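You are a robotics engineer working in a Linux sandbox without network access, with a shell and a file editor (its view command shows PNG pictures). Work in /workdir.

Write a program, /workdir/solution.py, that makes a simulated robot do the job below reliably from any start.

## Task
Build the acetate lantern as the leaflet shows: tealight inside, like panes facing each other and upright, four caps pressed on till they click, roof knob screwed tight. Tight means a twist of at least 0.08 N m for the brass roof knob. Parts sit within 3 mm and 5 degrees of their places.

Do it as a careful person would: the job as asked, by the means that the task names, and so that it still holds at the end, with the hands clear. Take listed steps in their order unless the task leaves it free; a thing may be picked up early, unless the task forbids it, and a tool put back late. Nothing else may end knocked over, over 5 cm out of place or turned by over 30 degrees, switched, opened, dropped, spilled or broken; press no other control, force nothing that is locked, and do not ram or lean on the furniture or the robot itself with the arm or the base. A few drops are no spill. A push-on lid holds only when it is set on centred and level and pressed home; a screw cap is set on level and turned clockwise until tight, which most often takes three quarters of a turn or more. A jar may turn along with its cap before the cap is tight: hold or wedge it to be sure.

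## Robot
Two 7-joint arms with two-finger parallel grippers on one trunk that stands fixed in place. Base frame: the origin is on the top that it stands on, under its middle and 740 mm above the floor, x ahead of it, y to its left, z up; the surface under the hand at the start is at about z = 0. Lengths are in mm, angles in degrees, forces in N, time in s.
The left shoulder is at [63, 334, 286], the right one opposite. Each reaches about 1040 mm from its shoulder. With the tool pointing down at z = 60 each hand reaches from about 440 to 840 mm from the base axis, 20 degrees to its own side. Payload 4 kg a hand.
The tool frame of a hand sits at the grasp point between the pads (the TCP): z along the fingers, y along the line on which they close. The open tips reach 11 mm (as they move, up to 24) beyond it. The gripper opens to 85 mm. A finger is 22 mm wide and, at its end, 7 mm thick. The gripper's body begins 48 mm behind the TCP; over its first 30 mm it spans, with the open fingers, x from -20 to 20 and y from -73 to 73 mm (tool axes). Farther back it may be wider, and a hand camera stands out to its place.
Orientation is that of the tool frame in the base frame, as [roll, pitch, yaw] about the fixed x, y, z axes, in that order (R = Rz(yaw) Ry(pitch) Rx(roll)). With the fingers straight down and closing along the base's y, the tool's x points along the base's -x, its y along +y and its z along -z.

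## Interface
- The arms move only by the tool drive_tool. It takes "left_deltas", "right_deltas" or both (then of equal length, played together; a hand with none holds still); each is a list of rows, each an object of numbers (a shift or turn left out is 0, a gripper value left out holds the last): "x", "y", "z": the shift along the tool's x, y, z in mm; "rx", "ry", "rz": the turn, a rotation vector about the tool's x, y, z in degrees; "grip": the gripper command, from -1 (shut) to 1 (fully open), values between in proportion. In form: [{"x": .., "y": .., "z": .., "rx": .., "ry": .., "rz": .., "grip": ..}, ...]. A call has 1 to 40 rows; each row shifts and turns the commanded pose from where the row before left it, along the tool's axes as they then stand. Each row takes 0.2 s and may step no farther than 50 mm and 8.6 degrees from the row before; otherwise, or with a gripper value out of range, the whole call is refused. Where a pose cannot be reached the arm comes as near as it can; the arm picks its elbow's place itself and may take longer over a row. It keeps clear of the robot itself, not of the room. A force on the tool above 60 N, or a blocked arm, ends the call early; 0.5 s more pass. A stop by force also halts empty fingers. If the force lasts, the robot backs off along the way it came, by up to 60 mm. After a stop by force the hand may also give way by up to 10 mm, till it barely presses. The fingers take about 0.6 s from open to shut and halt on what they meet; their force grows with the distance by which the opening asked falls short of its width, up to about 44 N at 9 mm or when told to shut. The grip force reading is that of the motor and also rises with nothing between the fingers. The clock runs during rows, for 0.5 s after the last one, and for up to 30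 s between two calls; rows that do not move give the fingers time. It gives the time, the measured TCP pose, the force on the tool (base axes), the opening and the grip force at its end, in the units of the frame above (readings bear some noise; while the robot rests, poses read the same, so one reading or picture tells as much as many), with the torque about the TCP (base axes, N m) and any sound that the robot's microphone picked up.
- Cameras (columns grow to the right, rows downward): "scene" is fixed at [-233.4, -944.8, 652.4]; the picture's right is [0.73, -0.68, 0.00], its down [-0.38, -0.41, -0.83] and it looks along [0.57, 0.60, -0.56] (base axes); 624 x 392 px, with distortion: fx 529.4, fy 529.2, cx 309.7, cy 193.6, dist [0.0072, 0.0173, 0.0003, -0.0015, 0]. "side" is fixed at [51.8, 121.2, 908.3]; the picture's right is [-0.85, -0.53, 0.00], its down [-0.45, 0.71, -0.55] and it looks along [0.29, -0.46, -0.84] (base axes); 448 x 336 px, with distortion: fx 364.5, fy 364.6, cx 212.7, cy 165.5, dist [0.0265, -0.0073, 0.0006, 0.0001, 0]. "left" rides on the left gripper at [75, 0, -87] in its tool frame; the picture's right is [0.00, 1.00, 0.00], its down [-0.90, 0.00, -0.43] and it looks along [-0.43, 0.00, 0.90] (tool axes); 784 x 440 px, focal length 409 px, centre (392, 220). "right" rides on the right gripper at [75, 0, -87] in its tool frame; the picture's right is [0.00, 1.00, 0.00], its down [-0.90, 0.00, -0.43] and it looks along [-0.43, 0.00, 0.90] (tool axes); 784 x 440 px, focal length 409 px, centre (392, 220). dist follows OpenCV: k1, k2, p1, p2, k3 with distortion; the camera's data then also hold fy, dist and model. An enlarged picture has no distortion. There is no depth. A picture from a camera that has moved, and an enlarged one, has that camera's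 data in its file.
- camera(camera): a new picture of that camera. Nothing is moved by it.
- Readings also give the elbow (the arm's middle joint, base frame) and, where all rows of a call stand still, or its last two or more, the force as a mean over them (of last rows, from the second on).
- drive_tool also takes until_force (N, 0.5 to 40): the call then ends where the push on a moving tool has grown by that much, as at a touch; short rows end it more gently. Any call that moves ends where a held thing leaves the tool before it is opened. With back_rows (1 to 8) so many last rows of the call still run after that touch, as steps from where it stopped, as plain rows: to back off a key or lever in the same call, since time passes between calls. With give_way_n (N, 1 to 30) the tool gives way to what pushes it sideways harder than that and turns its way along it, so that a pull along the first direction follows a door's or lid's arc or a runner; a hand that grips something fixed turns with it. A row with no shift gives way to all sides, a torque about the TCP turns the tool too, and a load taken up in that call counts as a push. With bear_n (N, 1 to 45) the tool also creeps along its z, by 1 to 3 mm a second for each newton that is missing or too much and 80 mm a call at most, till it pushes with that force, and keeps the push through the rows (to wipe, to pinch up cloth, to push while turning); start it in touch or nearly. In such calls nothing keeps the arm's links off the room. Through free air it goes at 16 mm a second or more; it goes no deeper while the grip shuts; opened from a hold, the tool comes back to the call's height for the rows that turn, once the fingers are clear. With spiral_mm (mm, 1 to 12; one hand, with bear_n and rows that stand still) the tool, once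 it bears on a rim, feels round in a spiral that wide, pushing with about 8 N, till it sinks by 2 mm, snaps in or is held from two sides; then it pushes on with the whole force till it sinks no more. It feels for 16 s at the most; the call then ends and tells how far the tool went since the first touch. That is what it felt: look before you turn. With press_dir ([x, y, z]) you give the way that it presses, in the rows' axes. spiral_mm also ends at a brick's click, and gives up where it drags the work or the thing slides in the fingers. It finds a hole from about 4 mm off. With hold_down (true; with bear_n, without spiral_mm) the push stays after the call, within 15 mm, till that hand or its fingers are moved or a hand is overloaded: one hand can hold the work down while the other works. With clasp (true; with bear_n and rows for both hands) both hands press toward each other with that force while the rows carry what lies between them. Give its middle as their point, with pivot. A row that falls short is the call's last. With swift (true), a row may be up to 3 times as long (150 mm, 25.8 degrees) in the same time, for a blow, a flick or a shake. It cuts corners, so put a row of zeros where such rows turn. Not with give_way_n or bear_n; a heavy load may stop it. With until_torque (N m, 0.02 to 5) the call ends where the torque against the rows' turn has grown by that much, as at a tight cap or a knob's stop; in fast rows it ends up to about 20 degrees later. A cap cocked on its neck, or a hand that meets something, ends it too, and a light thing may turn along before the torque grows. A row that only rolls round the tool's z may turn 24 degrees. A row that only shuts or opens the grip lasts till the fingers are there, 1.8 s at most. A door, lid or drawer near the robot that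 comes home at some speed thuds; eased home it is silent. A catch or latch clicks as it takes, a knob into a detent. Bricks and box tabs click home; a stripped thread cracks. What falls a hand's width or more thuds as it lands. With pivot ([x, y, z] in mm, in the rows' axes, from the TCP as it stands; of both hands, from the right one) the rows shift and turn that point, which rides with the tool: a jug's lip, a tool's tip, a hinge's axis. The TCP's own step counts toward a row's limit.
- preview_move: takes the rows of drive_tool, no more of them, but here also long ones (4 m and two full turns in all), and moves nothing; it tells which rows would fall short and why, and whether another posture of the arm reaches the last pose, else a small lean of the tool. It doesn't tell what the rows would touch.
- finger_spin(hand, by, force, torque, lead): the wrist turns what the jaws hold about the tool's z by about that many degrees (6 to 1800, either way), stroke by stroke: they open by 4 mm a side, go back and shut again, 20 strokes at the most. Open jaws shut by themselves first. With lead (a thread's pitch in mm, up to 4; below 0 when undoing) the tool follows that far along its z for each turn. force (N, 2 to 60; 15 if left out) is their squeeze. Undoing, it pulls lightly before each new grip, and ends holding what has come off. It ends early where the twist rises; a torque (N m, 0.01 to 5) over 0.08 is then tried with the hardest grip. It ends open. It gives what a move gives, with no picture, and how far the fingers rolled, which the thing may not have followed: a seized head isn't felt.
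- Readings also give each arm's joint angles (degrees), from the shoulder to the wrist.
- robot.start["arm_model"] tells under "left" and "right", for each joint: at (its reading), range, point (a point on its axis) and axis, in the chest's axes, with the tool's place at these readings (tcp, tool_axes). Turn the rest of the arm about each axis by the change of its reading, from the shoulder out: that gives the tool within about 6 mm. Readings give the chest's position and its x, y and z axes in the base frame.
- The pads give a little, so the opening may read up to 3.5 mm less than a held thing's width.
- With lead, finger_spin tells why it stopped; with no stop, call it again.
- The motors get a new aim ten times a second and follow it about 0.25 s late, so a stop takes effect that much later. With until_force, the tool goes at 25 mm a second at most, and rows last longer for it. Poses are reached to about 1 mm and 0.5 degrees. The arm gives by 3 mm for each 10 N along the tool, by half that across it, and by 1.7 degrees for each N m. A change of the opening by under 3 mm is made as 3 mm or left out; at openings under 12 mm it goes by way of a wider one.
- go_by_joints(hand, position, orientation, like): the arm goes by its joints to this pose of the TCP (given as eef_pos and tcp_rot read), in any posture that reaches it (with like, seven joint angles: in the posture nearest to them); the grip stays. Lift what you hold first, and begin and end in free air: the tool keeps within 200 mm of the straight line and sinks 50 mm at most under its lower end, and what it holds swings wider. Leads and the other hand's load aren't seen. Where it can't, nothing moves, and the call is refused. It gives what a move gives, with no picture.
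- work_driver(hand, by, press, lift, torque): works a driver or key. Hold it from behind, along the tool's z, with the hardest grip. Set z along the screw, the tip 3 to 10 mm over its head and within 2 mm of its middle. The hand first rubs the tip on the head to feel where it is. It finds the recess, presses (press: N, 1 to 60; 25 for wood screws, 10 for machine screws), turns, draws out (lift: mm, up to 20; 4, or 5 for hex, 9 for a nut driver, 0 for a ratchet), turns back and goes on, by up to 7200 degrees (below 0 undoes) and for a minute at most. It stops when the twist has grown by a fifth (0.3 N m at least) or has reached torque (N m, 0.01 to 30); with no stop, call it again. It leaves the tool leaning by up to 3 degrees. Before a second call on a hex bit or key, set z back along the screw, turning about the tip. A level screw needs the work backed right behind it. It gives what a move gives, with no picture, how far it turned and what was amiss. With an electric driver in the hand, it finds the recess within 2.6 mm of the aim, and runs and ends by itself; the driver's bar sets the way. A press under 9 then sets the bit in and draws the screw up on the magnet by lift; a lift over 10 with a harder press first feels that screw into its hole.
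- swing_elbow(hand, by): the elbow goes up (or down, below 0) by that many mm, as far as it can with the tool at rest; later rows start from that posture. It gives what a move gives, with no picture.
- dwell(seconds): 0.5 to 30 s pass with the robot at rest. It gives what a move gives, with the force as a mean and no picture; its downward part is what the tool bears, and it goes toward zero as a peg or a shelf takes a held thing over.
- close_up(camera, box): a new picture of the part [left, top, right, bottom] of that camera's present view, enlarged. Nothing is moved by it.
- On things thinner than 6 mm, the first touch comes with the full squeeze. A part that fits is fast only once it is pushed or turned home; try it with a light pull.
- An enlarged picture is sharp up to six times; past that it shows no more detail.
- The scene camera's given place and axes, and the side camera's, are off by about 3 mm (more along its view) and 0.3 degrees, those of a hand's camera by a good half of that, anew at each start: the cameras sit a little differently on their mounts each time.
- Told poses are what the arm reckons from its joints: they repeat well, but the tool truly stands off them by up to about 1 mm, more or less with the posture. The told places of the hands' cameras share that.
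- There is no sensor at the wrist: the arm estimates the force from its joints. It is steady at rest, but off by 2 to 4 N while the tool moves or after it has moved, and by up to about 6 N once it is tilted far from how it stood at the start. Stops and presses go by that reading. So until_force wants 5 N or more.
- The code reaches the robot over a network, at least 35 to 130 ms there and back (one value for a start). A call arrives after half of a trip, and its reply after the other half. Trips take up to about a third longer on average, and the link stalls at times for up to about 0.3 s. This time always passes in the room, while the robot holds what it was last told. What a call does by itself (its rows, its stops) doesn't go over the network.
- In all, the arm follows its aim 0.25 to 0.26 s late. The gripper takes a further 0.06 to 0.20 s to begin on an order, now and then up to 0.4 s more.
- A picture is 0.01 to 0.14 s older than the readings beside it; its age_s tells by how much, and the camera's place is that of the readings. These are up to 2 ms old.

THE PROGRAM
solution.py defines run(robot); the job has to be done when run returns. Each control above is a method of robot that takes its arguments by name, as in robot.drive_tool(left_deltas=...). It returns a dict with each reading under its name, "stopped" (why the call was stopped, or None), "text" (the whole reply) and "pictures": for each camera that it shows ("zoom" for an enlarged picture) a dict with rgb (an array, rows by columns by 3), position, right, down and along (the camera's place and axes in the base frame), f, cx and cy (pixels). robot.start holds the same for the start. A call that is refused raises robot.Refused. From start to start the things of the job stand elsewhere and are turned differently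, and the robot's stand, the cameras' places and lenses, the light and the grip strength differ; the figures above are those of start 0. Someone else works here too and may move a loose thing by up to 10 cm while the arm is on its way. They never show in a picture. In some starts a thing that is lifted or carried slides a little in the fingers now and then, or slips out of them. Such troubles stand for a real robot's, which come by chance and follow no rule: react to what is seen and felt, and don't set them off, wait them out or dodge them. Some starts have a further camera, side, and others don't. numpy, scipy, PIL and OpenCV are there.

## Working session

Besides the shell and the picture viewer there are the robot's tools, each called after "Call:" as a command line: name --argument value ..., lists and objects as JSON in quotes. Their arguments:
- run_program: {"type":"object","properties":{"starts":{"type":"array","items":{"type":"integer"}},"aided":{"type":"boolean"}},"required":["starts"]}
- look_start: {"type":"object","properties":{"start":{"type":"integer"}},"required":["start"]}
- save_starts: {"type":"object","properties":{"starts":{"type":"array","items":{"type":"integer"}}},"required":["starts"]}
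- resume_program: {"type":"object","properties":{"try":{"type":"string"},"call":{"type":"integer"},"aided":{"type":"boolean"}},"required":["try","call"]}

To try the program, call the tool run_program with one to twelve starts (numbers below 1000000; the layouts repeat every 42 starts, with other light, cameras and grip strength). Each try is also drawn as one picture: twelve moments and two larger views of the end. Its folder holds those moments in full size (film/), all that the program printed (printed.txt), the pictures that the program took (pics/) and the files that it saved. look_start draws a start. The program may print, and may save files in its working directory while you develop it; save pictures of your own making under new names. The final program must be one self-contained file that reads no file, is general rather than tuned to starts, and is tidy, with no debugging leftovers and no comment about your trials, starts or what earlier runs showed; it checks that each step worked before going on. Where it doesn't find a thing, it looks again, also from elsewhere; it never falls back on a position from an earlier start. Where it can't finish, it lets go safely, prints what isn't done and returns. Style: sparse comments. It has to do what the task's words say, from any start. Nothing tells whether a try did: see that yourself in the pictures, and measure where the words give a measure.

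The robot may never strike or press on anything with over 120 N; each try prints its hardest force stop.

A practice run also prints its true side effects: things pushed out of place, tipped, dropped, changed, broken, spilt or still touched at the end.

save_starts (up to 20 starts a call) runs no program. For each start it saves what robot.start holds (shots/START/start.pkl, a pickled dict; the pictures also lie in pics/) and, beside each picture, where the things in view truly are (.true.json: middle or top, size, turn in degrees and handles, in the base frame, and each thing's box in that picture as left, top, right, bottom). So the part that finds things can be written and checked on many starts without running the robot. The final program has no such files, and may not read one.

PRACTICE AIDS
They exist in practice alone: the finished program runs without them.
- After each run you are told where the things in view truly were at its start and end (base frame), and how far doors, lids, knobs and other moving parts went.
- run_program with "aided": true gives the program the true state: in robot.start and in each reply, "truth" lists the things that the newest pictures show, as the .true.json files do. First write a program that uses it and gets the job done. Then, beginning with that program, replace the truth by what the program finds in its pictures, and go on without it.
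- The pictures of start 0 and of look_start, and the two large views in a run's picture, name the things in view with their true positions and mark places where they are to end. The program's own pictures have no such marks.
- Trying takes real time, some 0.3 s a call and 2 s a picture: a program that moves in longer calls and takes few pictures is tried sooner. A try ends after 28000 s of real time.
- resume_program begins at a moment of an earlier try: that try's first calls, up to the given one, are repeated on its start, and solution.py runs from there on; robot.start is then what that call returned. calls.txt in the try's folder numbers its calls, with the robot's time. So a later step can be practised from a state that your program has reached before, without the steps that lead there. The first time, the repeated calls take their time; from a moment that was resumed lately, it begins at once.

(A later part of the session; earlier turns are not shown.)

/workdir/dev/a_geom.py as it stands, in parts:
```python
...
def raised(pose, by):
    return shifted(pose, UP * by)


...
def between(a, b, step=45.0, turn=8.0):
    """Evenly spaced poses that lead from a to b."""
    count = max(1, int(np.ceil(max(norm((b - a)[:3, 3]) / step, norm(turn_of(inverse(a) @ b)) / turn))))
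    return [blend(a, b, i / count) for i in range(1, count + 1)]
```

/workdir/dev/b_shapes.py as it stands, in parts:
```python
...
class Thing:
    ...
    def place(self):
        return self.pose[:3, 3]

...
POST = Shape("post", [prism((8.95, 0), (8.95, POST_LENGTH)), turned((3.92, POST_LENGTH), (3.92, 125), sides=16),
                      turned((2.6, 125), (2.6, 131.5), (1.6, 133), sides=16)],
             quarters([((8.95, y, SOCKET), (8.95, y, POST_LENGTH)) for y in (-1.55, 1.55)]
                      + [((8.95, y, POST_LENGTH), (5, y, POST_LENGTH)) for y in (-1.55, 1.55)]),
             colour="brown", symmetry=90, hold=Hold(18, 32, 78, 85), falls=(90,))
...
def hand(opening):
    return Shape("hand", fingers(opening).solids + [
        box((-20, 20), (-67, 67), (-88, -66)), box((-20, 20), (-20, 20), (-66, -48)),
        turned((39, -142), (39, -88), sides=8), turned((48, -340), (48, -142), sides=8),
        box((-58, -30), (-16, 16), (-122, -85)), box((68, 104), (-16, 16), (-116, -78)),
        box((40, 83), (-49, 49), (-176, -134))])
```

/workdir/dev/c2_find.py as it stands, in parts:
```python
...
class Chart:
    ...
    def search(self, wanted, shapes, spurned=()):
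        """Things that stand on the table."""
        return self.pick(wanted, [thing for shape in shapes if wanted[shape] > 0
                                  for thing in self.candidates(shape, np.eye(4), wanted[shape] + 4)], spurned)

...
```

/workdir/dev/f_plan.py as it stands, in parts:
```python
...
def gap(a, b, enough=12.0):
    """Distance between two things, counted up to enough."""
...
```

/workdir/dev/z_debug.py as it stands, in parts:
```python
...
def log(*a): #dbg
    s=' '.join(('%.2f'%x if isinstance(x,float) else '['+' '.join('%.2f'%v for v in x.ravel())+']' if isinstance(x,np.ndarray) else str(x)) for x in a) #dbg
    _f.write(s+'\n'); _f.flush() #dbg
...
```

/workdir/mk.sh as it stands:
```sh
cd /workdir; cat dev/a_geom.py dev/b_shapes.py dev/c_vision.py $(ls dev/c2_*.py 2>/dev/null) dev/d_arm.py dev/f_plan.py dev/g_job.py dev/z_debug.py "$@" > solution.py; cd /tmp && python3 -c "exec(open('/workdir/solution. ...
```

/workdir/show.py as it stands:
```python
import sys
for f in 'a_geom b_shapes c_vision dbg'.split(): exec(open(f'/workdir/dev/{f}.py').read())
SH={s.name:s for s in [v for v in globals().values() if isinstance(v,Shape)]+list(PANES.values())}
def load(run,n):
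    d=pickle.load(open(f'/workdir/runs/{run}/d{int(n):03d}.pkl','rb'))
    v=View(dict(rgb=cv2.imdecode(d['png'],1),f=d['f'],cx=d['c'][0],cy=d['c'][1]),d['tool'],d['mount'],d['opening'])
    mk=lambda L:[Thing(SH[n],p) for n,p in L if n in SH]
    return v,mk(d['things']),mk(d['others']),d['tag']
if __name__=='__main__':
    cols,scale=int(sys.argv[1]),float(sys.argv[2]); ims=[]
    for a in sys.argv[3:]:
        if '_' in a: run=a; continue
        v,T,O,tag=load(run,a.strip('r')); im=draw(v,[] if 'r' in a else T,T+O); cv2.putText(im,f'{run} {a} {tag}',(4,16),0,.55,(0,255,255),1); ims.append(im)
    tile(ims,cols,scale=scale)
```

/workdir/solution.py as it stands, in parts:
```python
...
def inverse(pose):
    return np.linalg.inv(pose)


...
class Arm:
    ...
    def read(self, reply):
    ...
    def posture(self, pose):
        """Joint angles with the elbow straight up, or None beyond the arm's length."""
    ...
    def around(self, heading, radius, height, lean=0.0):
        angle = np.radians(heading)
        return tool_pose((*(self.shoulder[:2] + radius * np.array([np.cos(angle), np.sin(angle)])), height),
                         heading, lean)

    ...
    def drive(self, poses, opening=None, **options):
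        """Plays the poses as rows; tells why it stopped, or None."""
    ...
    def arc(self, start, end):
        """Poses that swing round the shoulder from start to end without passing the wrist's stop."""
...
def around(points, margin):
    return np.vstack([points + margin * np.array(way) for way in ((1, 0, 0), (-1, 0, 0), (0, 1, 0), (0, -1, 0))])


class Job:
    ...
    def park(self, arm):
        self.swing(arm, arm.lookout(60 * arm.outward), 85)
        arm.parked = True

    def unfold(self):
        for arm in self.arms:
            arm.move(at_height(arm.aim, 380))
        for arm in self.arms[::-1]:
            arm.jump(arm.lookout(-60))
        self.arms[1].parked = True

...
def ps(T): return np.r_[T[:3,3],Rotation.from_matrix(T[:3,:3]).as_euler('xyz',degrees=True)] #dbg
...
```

```bash
cd /workdir; cp solution.py /tmp/solution_028.py; cat > dev/x_test.py <<'EOF'
def run(robot):
    job=Job(robot); job.unfold(); arm=job.arms[1]
    def show(tag): print(tag, np.array(arm.reply["right_joint angles"]).round(), 'model', (arm.posture(arm.aim)*[arm.sense,1,1,1,arm.sense,1,arm.sense]).round(), np.array(arm.reply['right_elbow']).round(), 't',arm.reply['t'], ps(inverse(arm.aim)@arm.pose).round(1))
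    job.park(job.arms[0])
    for k,(h,r,z,l) in enumerate([(60,330,330,25),(-60,330,330,0),(50,300,330,30),(-20,520,330,0),(60,330,330,25),(-70,300,330,20),(10,420,330,0),(60,300,330,-10),(-60,330,330,0)]):
        arm.drive(arm.arc(arm.aim,arm.around(h,r,z,l))); show('swung')
        if k>=2:
            rep=arm.read(robot.swing_elbow(hand='right',by=300)); show('  elbow'); print('     ',rep['stopped'], rep['text'][:100] if k==2 else '')
EOF
sh mk.sh dev/x_test.py
```

```text
(no output)
```

Call:
run_program --starts '[17]'

```text
start 17: the program ran to its end; ended at 68 s after 21 calls; force stops 0; side effects: none; picture: runs/029_start17/film.png
truly, at the start (base frame, mm): lantern base middle [239.0, -400.0, 17.0], turned -151.0 degrees; lantern post middle [217.0, -254.0, 72.0], turned -77.0 degrees; lantern post middle [262.0, -243.0, 72.0], turned -77.0 degrees; lantern post middle [306.0, -232.0, 72.0], turned -77.0 degrees; lantern post middle [351.0, -222.0, 72.0], turned -77.0 degrees; green lantern pane middle [333.0, -584.0, 55.0], turned -73.0 degrees; green lantern pane middle [241.0, -612.0, 55.0], turned -73.0 degrees; red lantern pane middle [287.0, -598.0, 55.0], turned -73.0 degrees; red lantern pane middle [379.0, -570.0, 55.0], turned -73.0 degrees; lantern top frame middle [420.0, -415.0, 5.0], turned -90.0 degrees; copper lantern roof middle [434.0, -187.0, 31.0], turned -1.0 degrees; gold post cap middle [220.0, -759.0, 9.0], turned 53.0 degrees; gold post cap middle [94.0, -520.0, 9.0], turned 29.0 degrees; gold post cap middle [180.0, -701.0, 9.0], turned -162.0 degrees; gold post cap middle [451.0, -744.0, 9.0], turned 56.0 degrees; brass roof knob middle [399.0, -85.0, 15.0], turned 109.0 degrees
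truly, at the end (base frame, mm): lantern base middle [239.0, -400.0, 17.0], turned -151.0 degrees; lantern post middle [217.0, -254.0, 72.0], turned -77.0 degrees; lantern post middle [262.0, -243.0, 72.0], turned -77.0 degrees; lantern post middle [306.0, -232.0, 72.0], turned -77.0 degrees; lantern post middle [351.0, -222.0, 72.0], turned -77.0 degrees; battery tealight middle [199.0, -87.0, 18.0], turned 98.0 degrees; green lantern pane middle [333.0, -584.0, 55.0], turned -73.0 degrees; green lantern pane middle [241.0, -612.0, 55.0], turned -73.0 degrees; red lantern pane middle [287.0, -598.0, 55.0], turned -73.0 degrees; red lantern pane middle [379.0, -570.0, 55.0], turned -73.0 degrees; lantern top frame middle [420.0, -415.0, 5.0], turned -90.0 degrees; copper lantern roof middle [434.0, -187.0, 31.0], turned -1.0 degrees; gold post cap middle [220.0, -759.0, 9.0], turned 53.0 degrees; gold post cap middle [94.0, -520.0, 9.0], turned 29.0 degrees; gold post cap middle [180.0, -701.0, 9.0], turned -162.0 degrees; gold post cap middle [451.0, -744.0, 9.0], turned 56.0 degrees
g [ 29.  30. -52.  80.  15. 105. -21.] model [ 60.  21.   0.  81.  -0. 103.  -0.] [ 241. -238.  654.] t 26.0 [-0.3 -2.3  1.9 -0.4  0.1 -0. ]
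swung [-61.   3.  -1.  99.  -0.  77.   0.] model [-60.   3.   0.  99.  -0.  78.  -0.] [  66. -352.  706.] t 30.6 [ 0.4 -0.   0.5  0.1  0.3 -0.1]
swung [ 20.  28. -48.  83.  12. 107. -20.] model [ 50.  21.   0.  84.  -0. 105.  -0.] [ 246. -270.  659.] t 34.2 [-0.1 -0.9  1.8 -0.7 -0.  -0.2]
  elbow [ 32.  23. -27.  84.   6. 105. -10.] model [ 50.  21.   0.  84.  -0. 105.  -0.] [ 202. -248.  673.] t 35.9 [-0.  -0.3  1.9 -0.4  0.  -0. ]
      None t: 35.9
left_eef_pos: [224.5, 610.5, 408.2]
left_tcp_rot: [179.8, -21.8, 60.1]
left_ft_force: [0.4, 
swung [-20.  29.   0.  63.   0.  87.   0.] model [-20.  29.   0.  63.  -0.  88.  -0.] [ 251. -404.  653.] t 40.3 [-0.3 -1.2 -0.3 -0.3  0.1  0. ]
  elbow [-20.  29.   0.  63.   0.  88.   0.] model [-20.  29.   0.  63.  -0.  88.  -0.] [ 251. -404.  653.] t 41.2 [-0.4 -1.2 -0.3 -0.2  0.1  0. ]
      None 
swung [ 42.  24. -28.  81.   7. 103. -10.] model [ 60.  21.   0.  81.  -0. 103.  -0.] [ 189. -222.  672.] t 46.0 [ 0.8 -0.1  2.3 -0.2 -0.  -0.1]
  elbow [ 51.  22. -14.  81.   4. 102.  -5.] model [ 60.  21.   0.  81.  -0. 103.  -0.] [ 164. -211.  676.] t 47.5 [ 0.7 -0.2  2.  -0.2 -0.  -0.1]
      None 
swung [-38.  16.  42.  91.  -7.  97.  12.] model [-70.  14.   0.  90.  -0.  96.   0.] [ 148. -409.  690.] t 51.7 [ 0.6 -0.2  0.2 -0.   0.2 -0.1]
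  elbow [-67.  14.   4.  90.  -1.  96.   1.] model [-70.  14.   0.  90.  -0.  96.   0.] [  95. -424.  695.] t 53.9 [ 0.8 -0.8  0.1 -0.2  0.2 -0.2]
      None 
swung [-11.  18. -29.  84.   9.  81.  -8.] model [10. 15.  0. 84. -0. 80. -0.] [ 182. -360.  688.] t 57.4 [ 0.6 -1.3  1.5 -0.3  0.  -0.4]
  elbow [-11.  18. -29.  84.   9.  81.  -8.] model [10. 15.  0. 84. -0. 80. -0.] [ 180. -360.  688.] t 58.3 [ 0.1 -0.9  0.9 -0.2  0.2 -0.2]
      None 
swung [  4. -12. -45. 110. -11.  68.  15.] model [ 60.  -8.   0. 111.  -0.  68.  -0.] [ -29. -343.  697.] t 60.7 [-1.1 -0.7  1.1 -0.3  0.2 -0.5]
  elbow [ 53.  -8.  -6. 111.  -1.  67.   2.] model [ 60.  -8.   0. 111.  -0.  68.  -0.] [  28. -381.  702.] t 63.3 [-0.5  0.1  1.9 -0.   0.  -0.3]
      None 
swung [-10.   2.  53. 101.  -2.  77.   4.] model [-60.   3.   0.  99.  -0.  78.  -0.] [  82. -342.  706.] t 67.1 [ 0.4  0.1  0.4  0.4  0.4 -0. ]
  elbow [-10.   2.  53. 101.  -2.  77.   4.] model [-60.   3.   0.  99.  -0.  78.  -0.] [  81. -342.  706.] t 68.0 [ 0.2 -0.8  0.3  0.2  0.4 -0.2]
      None
```

```bash
cd /workdir; cat > dev/x_test.py <<'EOF'
def run(robot):
    job=Job(robot); job.unfold(); arm=job.arms[1]
    def show(tag): log(tag, np.array(arm.reply["right_joint angles"]).round(), 't',arm.reply['t'], ps(arm.pose).round(1), ps(inverse(arm.aim)@arm.pose).round(1), arm.reply['stopped'], [l for l in arm.reply['text'].split('\n') if not re.match('(left|right)_|chest|t:',l)])
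    job.park(job.arms[0])
    arm.drive(arm.arc(arm.aim,arm.around(-60,520,330,0))); show('out')
    arm.drive(between(arm.aim,arm.around(-60,850,330,0))); show('far')
    arm.aim=arm.pose
    arm.drive(between(arm.aim,raised(arm.aim,-30))); show('down 30')
    arm.aim=arm.pose
    arm.drive(between(arm.aim,arm.around(-60,520,330,0))); show('back')
    arm.aim=arm.pose
    arm.drive(between(arm.aim,arm.around(-60,520,330,75))); show('lean')
    arm.aim=arm.pose
    arm.drive(between(arm.aim,arm.around(-60,520,330,0))); show('back')
    arm.aim=arm.pose
    arm.drive(between(arm.aim,arm.around(-60,520,330,0))); show('back')
EOF
sh mk.sh dev/x_test.py; grep -A3 "== cap left 46" runs/028_start0/log.txt | head; tail -5 runs/028_start0/log.txt | cut -c1-200;  tail -8 runs/028_start0/calls.txt; tail -20 runs/028_start0/printed.txt
```

```text
== cap left 46 15.20 [0.18 1.02 1.00] t 241.40
  105 take cap 0.89 0.93 [-0.98 -0.20 -0.60 0.00 -0.00 0.00] [1.17]
grip 16.30 err [-0.75 -0.43 -0.37 0.10 0.00 0.00] [-2.40 2.20 3.50] t 616.20
MISS left [59.69 80.83 -62.67 90.59 -77.43 76.61] [50.00 71.60 -41.60 25.10 1.70 117.30 -57.60]
  105 take cap 0.89 0.93 [-0.98 -0.20 -0.60 0.00 -0.00 0.00] [1.17]
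grip 16.30 err [-0.75 -0.43 -0.37 0.10 0.00 0.00] [-2.40 2.20 3.50] t 616.20
MISS left [59.69 80.83 -62.67 90.59 -77.43 76.61] [50.00 71.60 -41.60 25.10 1.70 117.30 -57.60]
TROUBLE the left arm did not get there: out of reach
MISS left [-716.31 414.53 -70.03 -32.30 -45.50 100.59] [49.60 71.40 -41.40 25.00 1.70 117.20 -57.40]
365 611.2 s drive_tool
366 612.2 s drive_tool
367 614.5 s drive_tool
368 616.2 s drive_tool
369 617.8 s drive_tool
370 619.9 s drive_tool
371 624.3 s drive_tool
372 625.2 s drive_tool
Traceback (most recent call last):
  File "solution.py", line 1582, in run
    Job(robot).build()
    ~~~~~~~~~~~~~~~~^^
  File "solution.py", line 1578, in build
    self.park(arm)
    ~~~~~~~~~^^^^^
  File "solution.py", line 1174, in park
    self.swing(arm, arm.lookout(60 * arm.outward), 85)
    ~~~~~~~~~~^^^^^^^^^^^^^^^^^^^^^^^^^^^^^^^^^^^^^^^^
  File "solution.py", line 1171, in swing
    arm.follow(poses, None if arm.load else opening)
    ~~~~~~~~~~^^^^^^^^^^^^^^^^^^^^^^^^^^^^^^^^^^^^^^
  File "solution.py", line 820, in follow
    raise Trouble(f"the {self.name} arm did not get there: {stopped or 'out of reach'}")
<run_path>.Trouble: the left arm did not get there: out of reach
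```

Call:
run_program --starts '[17]'

```text
start 17: the program ran to its end; ended at 33 s after 12 calls; force stops 0; side effects: none; picture: runs/030_start17/film.png
truly, at the start (base frame, mm): lantern base middle [239.0, -400.0, 17.0], turned -151.0 degrees; lantern post middle [217.0, -254.0, 72.0], turned -77.0 degrees; lantern post middle [262.0, -243.0, 72.0], turned -77.0 degrees; lantern post middle [306.0, -232.0, 72.0], turned -77.0 degrees; lantern post middle [351.0, -222.0, 72.0], turned -77.0 degrees; green lantern pane middle [333.0, -584.0, 55.0], turned -73.0 degrees; green lantern pane middle [241.0, -612.0, 55.0], turned -73.0 degrees; red lantern pane middle [287.0, -598.0, 55.0], turned -73.0 degrees; red lantern pane middle [379.0, -570.0, 55.0], turned -73.0 degrees; lantern top frame middle [420.0, -415.0, 5.0], turned -90.0 degrees; copper lantern roof middle [434.0, -187.0, 31.0], turned -1.0 degrees; gold post cap middle [220.0, -759.0, 9.0], turned 53.0 degrees; gold post cap middle [94.0, -520.0, 9.0], turned 29.0 degrees; gold post cap middle [180.0, -701.0, 9.0], turned -162.0 degrees; gold post cap middle [451.0, -744.0, 9.0], turned 56.0 degrees; brass roof knob middle [399.0, -85.0, 15.0], turned 109.0 degrees
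truly, at the end (base frame, mm): lantern base middle [239.0, -400.0, 17.0], turned -151.0 degrees; lantern post middle [217.0, -254.0, 72.0], turned -77.0 degrees; lantern post middle [262.0, -243.0, 72.0], turned -77.0 degrees; lantern post middle [306.0, -232.0, 72.0], turned -77.0 degrees; lantern post middle [351.0, -222.0, 72.0], turned -77.0 degrees; green lantern pane middle [333.0, -584.0, 55.0], turned -73.0 degrees; green lantern pane middle [241.0, -612.0, 55.0], turned -73.0 degrees; red lantern pane middle [287.0, -598.0, 55.0], turned -73.0 degrees; red lantern pane middle [379.0, -570.0, 55.0], turned -73.0 degrees; lantern top frame middle [420.0, -415.0, 5.0], turned -90.0 degrees; copper lantern roof middle [434.0, -187.0, 31.0], turned -1.0 degrees; gold post cap middle [220.0, -759.0, 9.0], turned 53.0 degrees; gold post cap middle [94.0, -520.0, 9.0], turned 29.0 degrees; gold post cap middle [180.0, -701.0, 9.0], turned -162.0 degrees; gold post cap middle [451.0, -744.0, 9.0], turned 56.0 degrees; brass roof knob middle [399.0, -85.0, 15.0], turned 109.0 degrees
```

```bash
cd /workdir; cat runs/030_start17/log.txt
```

```text
out [-58.00 29.00 4.00 63.00 -2.00 88.00 1.00] t 23.70 [320.80 -780.20 330.20 180.00 0.00 -60.00] [0.30 -0.80 -0.20 0.00 0.00 -0.00] None ["right joints allow a turn about the tool's z of: [200.0, -190.0]"]
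far [-60.00 60.00 5.00 2.00 -4.00 117.00 0.00] t 26.40 [383.40 -889.50 330.10 180.00 -0.30 -59.90] [-203.70 -0.40 -0.10 -0.00 0.30 -0.10] None ['right hand out of reach, approached as far as the arm can: row 4 (row 4: joint 4, 6 at its end (1 is at the shoulder); short by 39.0 mm and 0.0 degrees)', "right joints allow a turn about the tool's z of: [170.0, -170.0]"]
down 30 [-59.00 54.00 4.00 22.00 -4.00 104.00 1.00] t 27.60 [383.80 -889.10 301.10 -179.70 -0.30 -59.90] [-0.10 -0.50 -1.00 0.30 0.00 -0.00] None ["right joints allow a turn about the tool's z of: [180.0, -180.0]"]
back [-58.00 29.00 4.00 64.00 -2.00 87.00 2.00] t 29.10 [319.60 -779.60 330.10 -179.90 -0.20 -60.00] [-0.80 -0.10 -0.10 0.10 0.20 0.00] None ["right joints allow a turn about the tool's z of: [210.0, -190.0]"]
lean [-60.00 47.00 -0.00 34.00 0.00 117.00 0.00] t 30.70 [319.50 -780.20 328.10 180.00 18.50 -59.80] [1.80 0.30 0.80 -0.40 56.50 -0.30] None ['right hand out of reach, approached as far as the arm can: row 3 (row 3: joint 6 at its end (1 is at the shoulder); short by 1.0 mm and 4.0 degrees)', "right joints allow a turn about the tool's z of: [180.0, -180.0]"]
back [-60.00 30.00 -1.00 63.00 0.00 88.00 -1.00] t 31.90 [319.80 -779.50 330.40 179.90 0.30 -60.30] [-0.80 -0.30 -0.40 -0.10 -0.30 0.30] None ["right joints allow a turn about the tool's z of: [190.0, -200.0]"]
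back [-61.00 29.00 -1.00 63.00 0.00 87.00 0.00] t 32.70 [320.00 -780.80 329.70 -179.90 -0.20 -59.80] [0.50 0.10 0.30 0.10 0.20 -0.20] None ["right joints allow a turn about the tool's z of: [190.0, -200.0]"]
```

```bash
cd /workdir; grep -v cand runs/028_start15/log.txt | grep -A9 "== pane" | cut -c1-150 | head -24; python3 show.py 2 0.8 028_start33 31 35 36 59
```

```text
== pane 1 right 0 4.80 [0.00 0.00 1.00] t 242.70
  31 take green pane 0.84 0.79 [-9.19 -1.87 0.01 -1.87 -0.00 0.18] [1.08 0.98 0.94 0.93 0.78]
grip 1.90 err [-0.04 -0.15 0.18 -0.20 -0.10 -0.19] [1.00 0.60 1.30] t 255.20
  32 lantern base 0.86 [0.13 -0.05 0.35 -0.00 -0.00 -0.07]
  33 guide post 0.84 [-0.08 0.13 -0.00 -0.09 0.05 0.20]
  34 guide post 0.87 [-0.74 0.36 0.00 0.10 0.20 1.07]
  35 load green pane 0.97 [4.21 0.04 0.11 0.06 0.10 0.02] [0.97] t 266.60
  36 near post 0.83 [0.02 0.10 -0.00 0.00 0.00 0.13]
sight [4.02 -0.36 126.67 0.25 0.20 -0.15]
MISS right [0.88 -0.17 -3.18 0.46 0.50 0.05] [24.60 31.00 -47.80 91.60 24.60 67.90 -75.50]
--
== pane 3 left 0 4.60 [0.00 0.00 1.00] t 116.80
  53 take green pane 0.83 0.49 [3.13 -8.59 -0.02 -2.32 -0.00 -1.58] [0.98 0.75 0.69 0.67 0.62]
grip 1.90 err [0.48 -0.74 0.08 0.30 -0.20 -0.07] [1.20 2.20 -0.10] t 329.10
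  54 lantern base 0.69 [-0.71 -0.90 -0.11 -0.00 -0.00 0.12]
  55 guide post 0.89 [-0.25 0.35 0.00 0.07 0.20 1.03]
  56 guide post 0.92 [0.30 -0.03 0.00 -0.12 -0.06 0.51]
  57 load green pane 0.92 [-1.13 0.01 0.25 0.00 0.02 0.07] [0.92] t 339.60
  58 near post 0.89 [-0.05 0.14 -0.00 -0.00 0.00 0.05]
sight [-0.38 -0.43 110.59 0.00 -0.08 -0.03]
poise [-0.09 -0.38 105.09 0.10 -0.08 -0.04] [1.40 0.50 0.50]
--
== pane 4 right 0 5.00 [0.00 0.00 1.00] t 312.00
  61 take red pane 0.66 0.67 [-0.70 3.31 -0.17 3.46 0.00 -0.21] [0.86 0.85 0.82 0.77 0.70]
```

View /tmp/m.png

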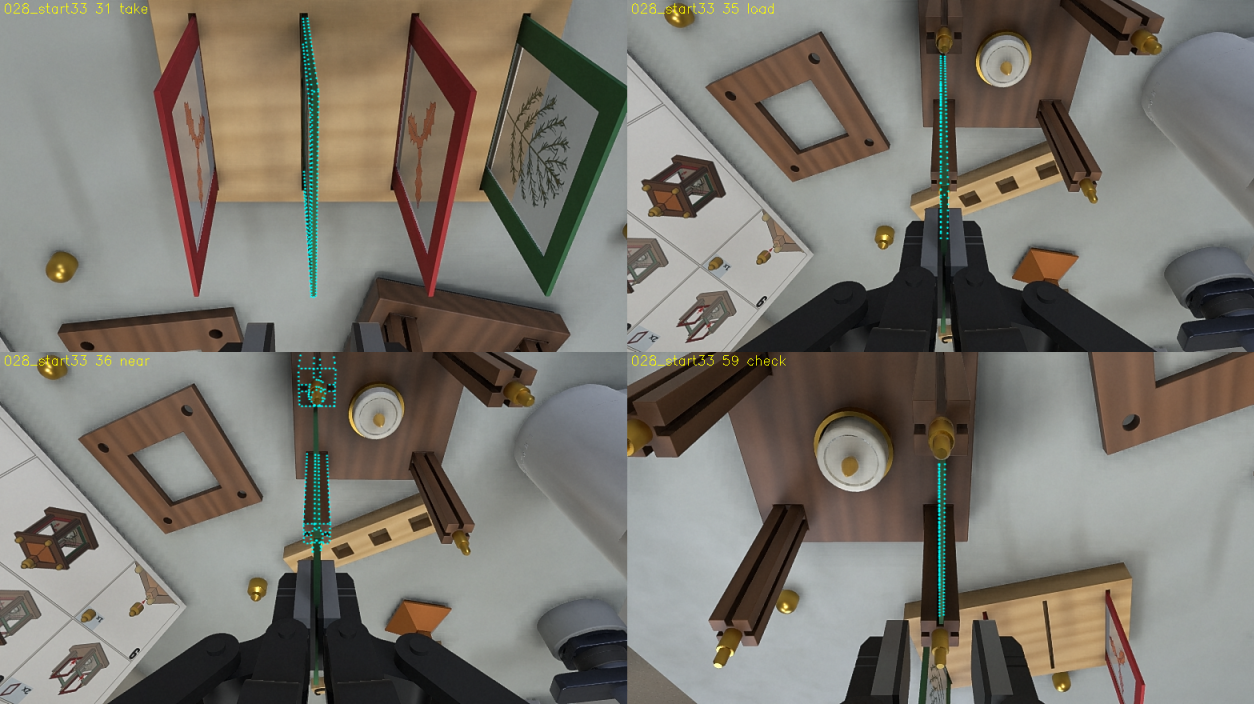

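```bash
cd /workdir; cat > /tmp/a.py <<'EOF'
import sys,re,glob
sys.argv=['x']
exec(open('/workdir/show.py').read().split("if __name__")[0])
exec(open('/workdir/dev/f_plan.py').read())
for f in sorted(glob.glob('/workdir/runs/028_*/log.txt')):
    run=f.split('/')[-2]; L=open(f).read().split('\n'); cur=None
    for l in L:
        if l.startswith('== '): cur=l; first=True
        m=re.match(r'\s+(\d+) load (green|red)',l)
        if m: n=int(m.group(1)); ld=l
        if cur and 'pane' in cur and l.startswith('seat') and first:
            first=False
            h=float(re.search(r'\[(.*?)\]',l).group(1).split()[2])
            v,T,O,tag=load(run,n)
            pane=T[0]; dz=25+h-pane.place[2]
            H=Thing(hand(2),raised(v.tool,dz))
            posts=[o for o in O if o.shape is POST and o.place[2]>10]
            g=[round(gap(H,p,40),1) for p in posts]
            print(run,cur[:22],'h',h,'gaps',g,'load',re.search(r'\[(.*?)\]',ld).group(1).split()[:3])
EOF
python3 /tmp/a.py
```

```text
028_start0 == pane 3 right 8 8.80 h 0.89 gaps [np.float64(21.4), np.float64(34.2), 40, np.float64(15.9)] load ['0.71', '0.08', '0.01']
028_start0 == pane 1 right 30 16. h 0.61 gaps [40, np.float64(1.2), np.float64(18.7), np.float64(27.1)] load ['0.73', '-0.04', '-0.46']
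028_start0 == pane 4 right 22 7.9 h 0.85 gaps [np.float64(10.3), 40, np.float64(19.0), np.float64(26.3)] load ['1.97', '-0.22', '0.26']
028_start0 == pane 2 right 15 7.0 h 0.28 gaps [np.float64(27.7), np.float64(21.2), 40, np.float64(13.1)] load ['0.11', '-0.11', '0.95']
028_start15 == pane 1 right 0 4.80 h 42.18 gaps [40, 40, np.float64(27.1), np.float64(27.5)] load ['4.21', '0.04', '0.11']
028_start15 == pane 3 left 0 4.60  h 0.78 gaps [np.float64(20.4), np.float64(18.7), np.float64(37.9), np.float64(37.7)] load ['-1.13', '0.01', '0.25']
028_start15 == pane 2 left 0 4.90  h 0.17 gaps [np.float64(18.8), np.float64(37.7), np.float64(19.3), np.float64(36.1)] load ['1.27', '0.14', '0.33']
028_start15 == pane 4 left 0 5.00  h 14.34 gaps [40, np.float64(20.2), 40, np.float64(20.8)] load ['1.24', '-0.09', '0.24']
028_start23 == pane 1 right 0 5.30 h 0.86 gaps [np.float64(19.9), np.float64(36.4), np.float64(19.8), np.float64(36.9)] load ['0.24', '-0.13', '0.43']
028_start23 == pane 3 left 0 4.70  h 0.14 gaps [np.float64(36.8), np.float64(18.8), np.float64(36.9), np.float64(19.9)] load ['1.64', '-0.06', '0.12']
028_start23 == pane 4 right 0 5.30 h 0.26 gaps [np.float64(36.7), np.float64(36.2), np.float64(20.2), np.float64(19.7)] load ['0.00', '0.03', '0.27']
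028_start23 == pane 2 left 0 4.90  h 51.75 gaps [np.float64(28.7), np.float64(27.2), 40, 40] load ['3.69', '0.14', '0.25']
028_start24 == pane 3 right 0 7.50 h 2.11 gaps [np.float64(39.2), np.float64(19.3), np.float64(39.0), np.float64(20.3)] load ['-0.09', '-0.01', '0.05']
028_start24 == pane 1 right 30 15. h 7.75 gaps [np.float64(20.0), 40, np.float64(6.8), np.float64(30.3)] load ['0.76', '-0.07', '-0.08']
028_start24 == pane 4 right 15 7.1 h 1.19 gaps [np.float64(20.1), np.float64(13.9), 40, np.float64(31.4)] load ['1.23', '-0.12', '-0.08']
028_start24 == pane 2 right 15 6.8 h 1.81 gaps [40, np.float64(29.6), np.float64(19.4), np.float64(11.7)] load ['1.05', '-0.10', '-0.04']
028_start30 == pane 1 right 8 7.80 h 1.71 gaps [np.float64(35.9), 40, np.float64(22.8), np.float64(15.6)] load ['0.77', '-0.28', '0.27']
028_start30 == pane 3 right 22 12. h 1.78 gaps [np.float64(9.0), np.float64(20.1), 40, np.float64(27.6)] load ['0.93', '-0.23', '0.15']
028_start30 == pane 2 right 22 7.8 h 1.97 gaps [40, np.float64(19.2), np.float64(10.0), np.float64(27.5)] load ['1.01', '-0.20', '0.17']
028_start30 == pane 4 right 15 6.9 h 4.35 gaps [np.float64(19.8), 40, np.float64(32.5), np.float64(12.7)] load ['0.58', '-0.20', '0.12']
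028_start33 == pane 3 right 15 11. h 4.11 gaps [40, np.float64(20.0), np.float64(32.7), np.float64(13.3)] load ['0.64', '-0.03', '-0.01']
028_start33 == pane 1 right 30 27. h 0.91 gaps [np.float64(19.2), 40, np.float64(2.0), np.float64(26.8)] load ['0.63', '0.32', '-0.25']
028_start33 == pane 4 right 22 9.1 h 0.66 gaps [np.float64(20.2), np.float64(9.8), np.float64(39.8), np.float64(26.7)] load ['0.53', '0.08', '-0.02']
028_start33 == pane 2 right 15 9.0 h 0.62 gaps [40, np.float64(29.5), np.float64(21.1), np.float64(12.8)] load ['0.71', '0.13', '-0.02']
028_start4 == pane 1 right 0 5.80 h 1.29 gaps [np.float64(20.3), np.float64(36.7), np.float64(36.8), np.float64(19.8)] load ['0.33', '0.01', '0.08']
028_start4 == pane 3 left 0 4.90  h 0.59 gaps [np.float64(37.5), np.float64(19.1), np.float64(19.5), np.float64(37.9)] load ['0.45', '0.03', '0.07']
028_start4 == pane 4 right 0 5.80 h 0.8 gaps [np.float64(37.1), np.float64(37.1), np.float64(19.2), np.float64(20.2)] load ['0.32', '-0.05', '0.26']
028_start4 == pane 2 left 0 5.10  h 1.27 gaps [np.float64(19.5), np.float64(19.5), np.float64(37.2), np.float64(38.0)] load ['0.01', '0.04', '0.47']
028_start9 == pane 1 left 0 4.70  h 21.7 gaps [np.float64(23.9), 40, np.float64(23.7), 40] load ['0.07', '-0.65', '0.08']
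028_start9 == pane 3 left 0 4.20  h 1.29 gaps [np.float64(36.9), np.float64(19.6), np.float64(36.8), np.float64(20.2)] load ['0.53', '0.13', '0.43']
```

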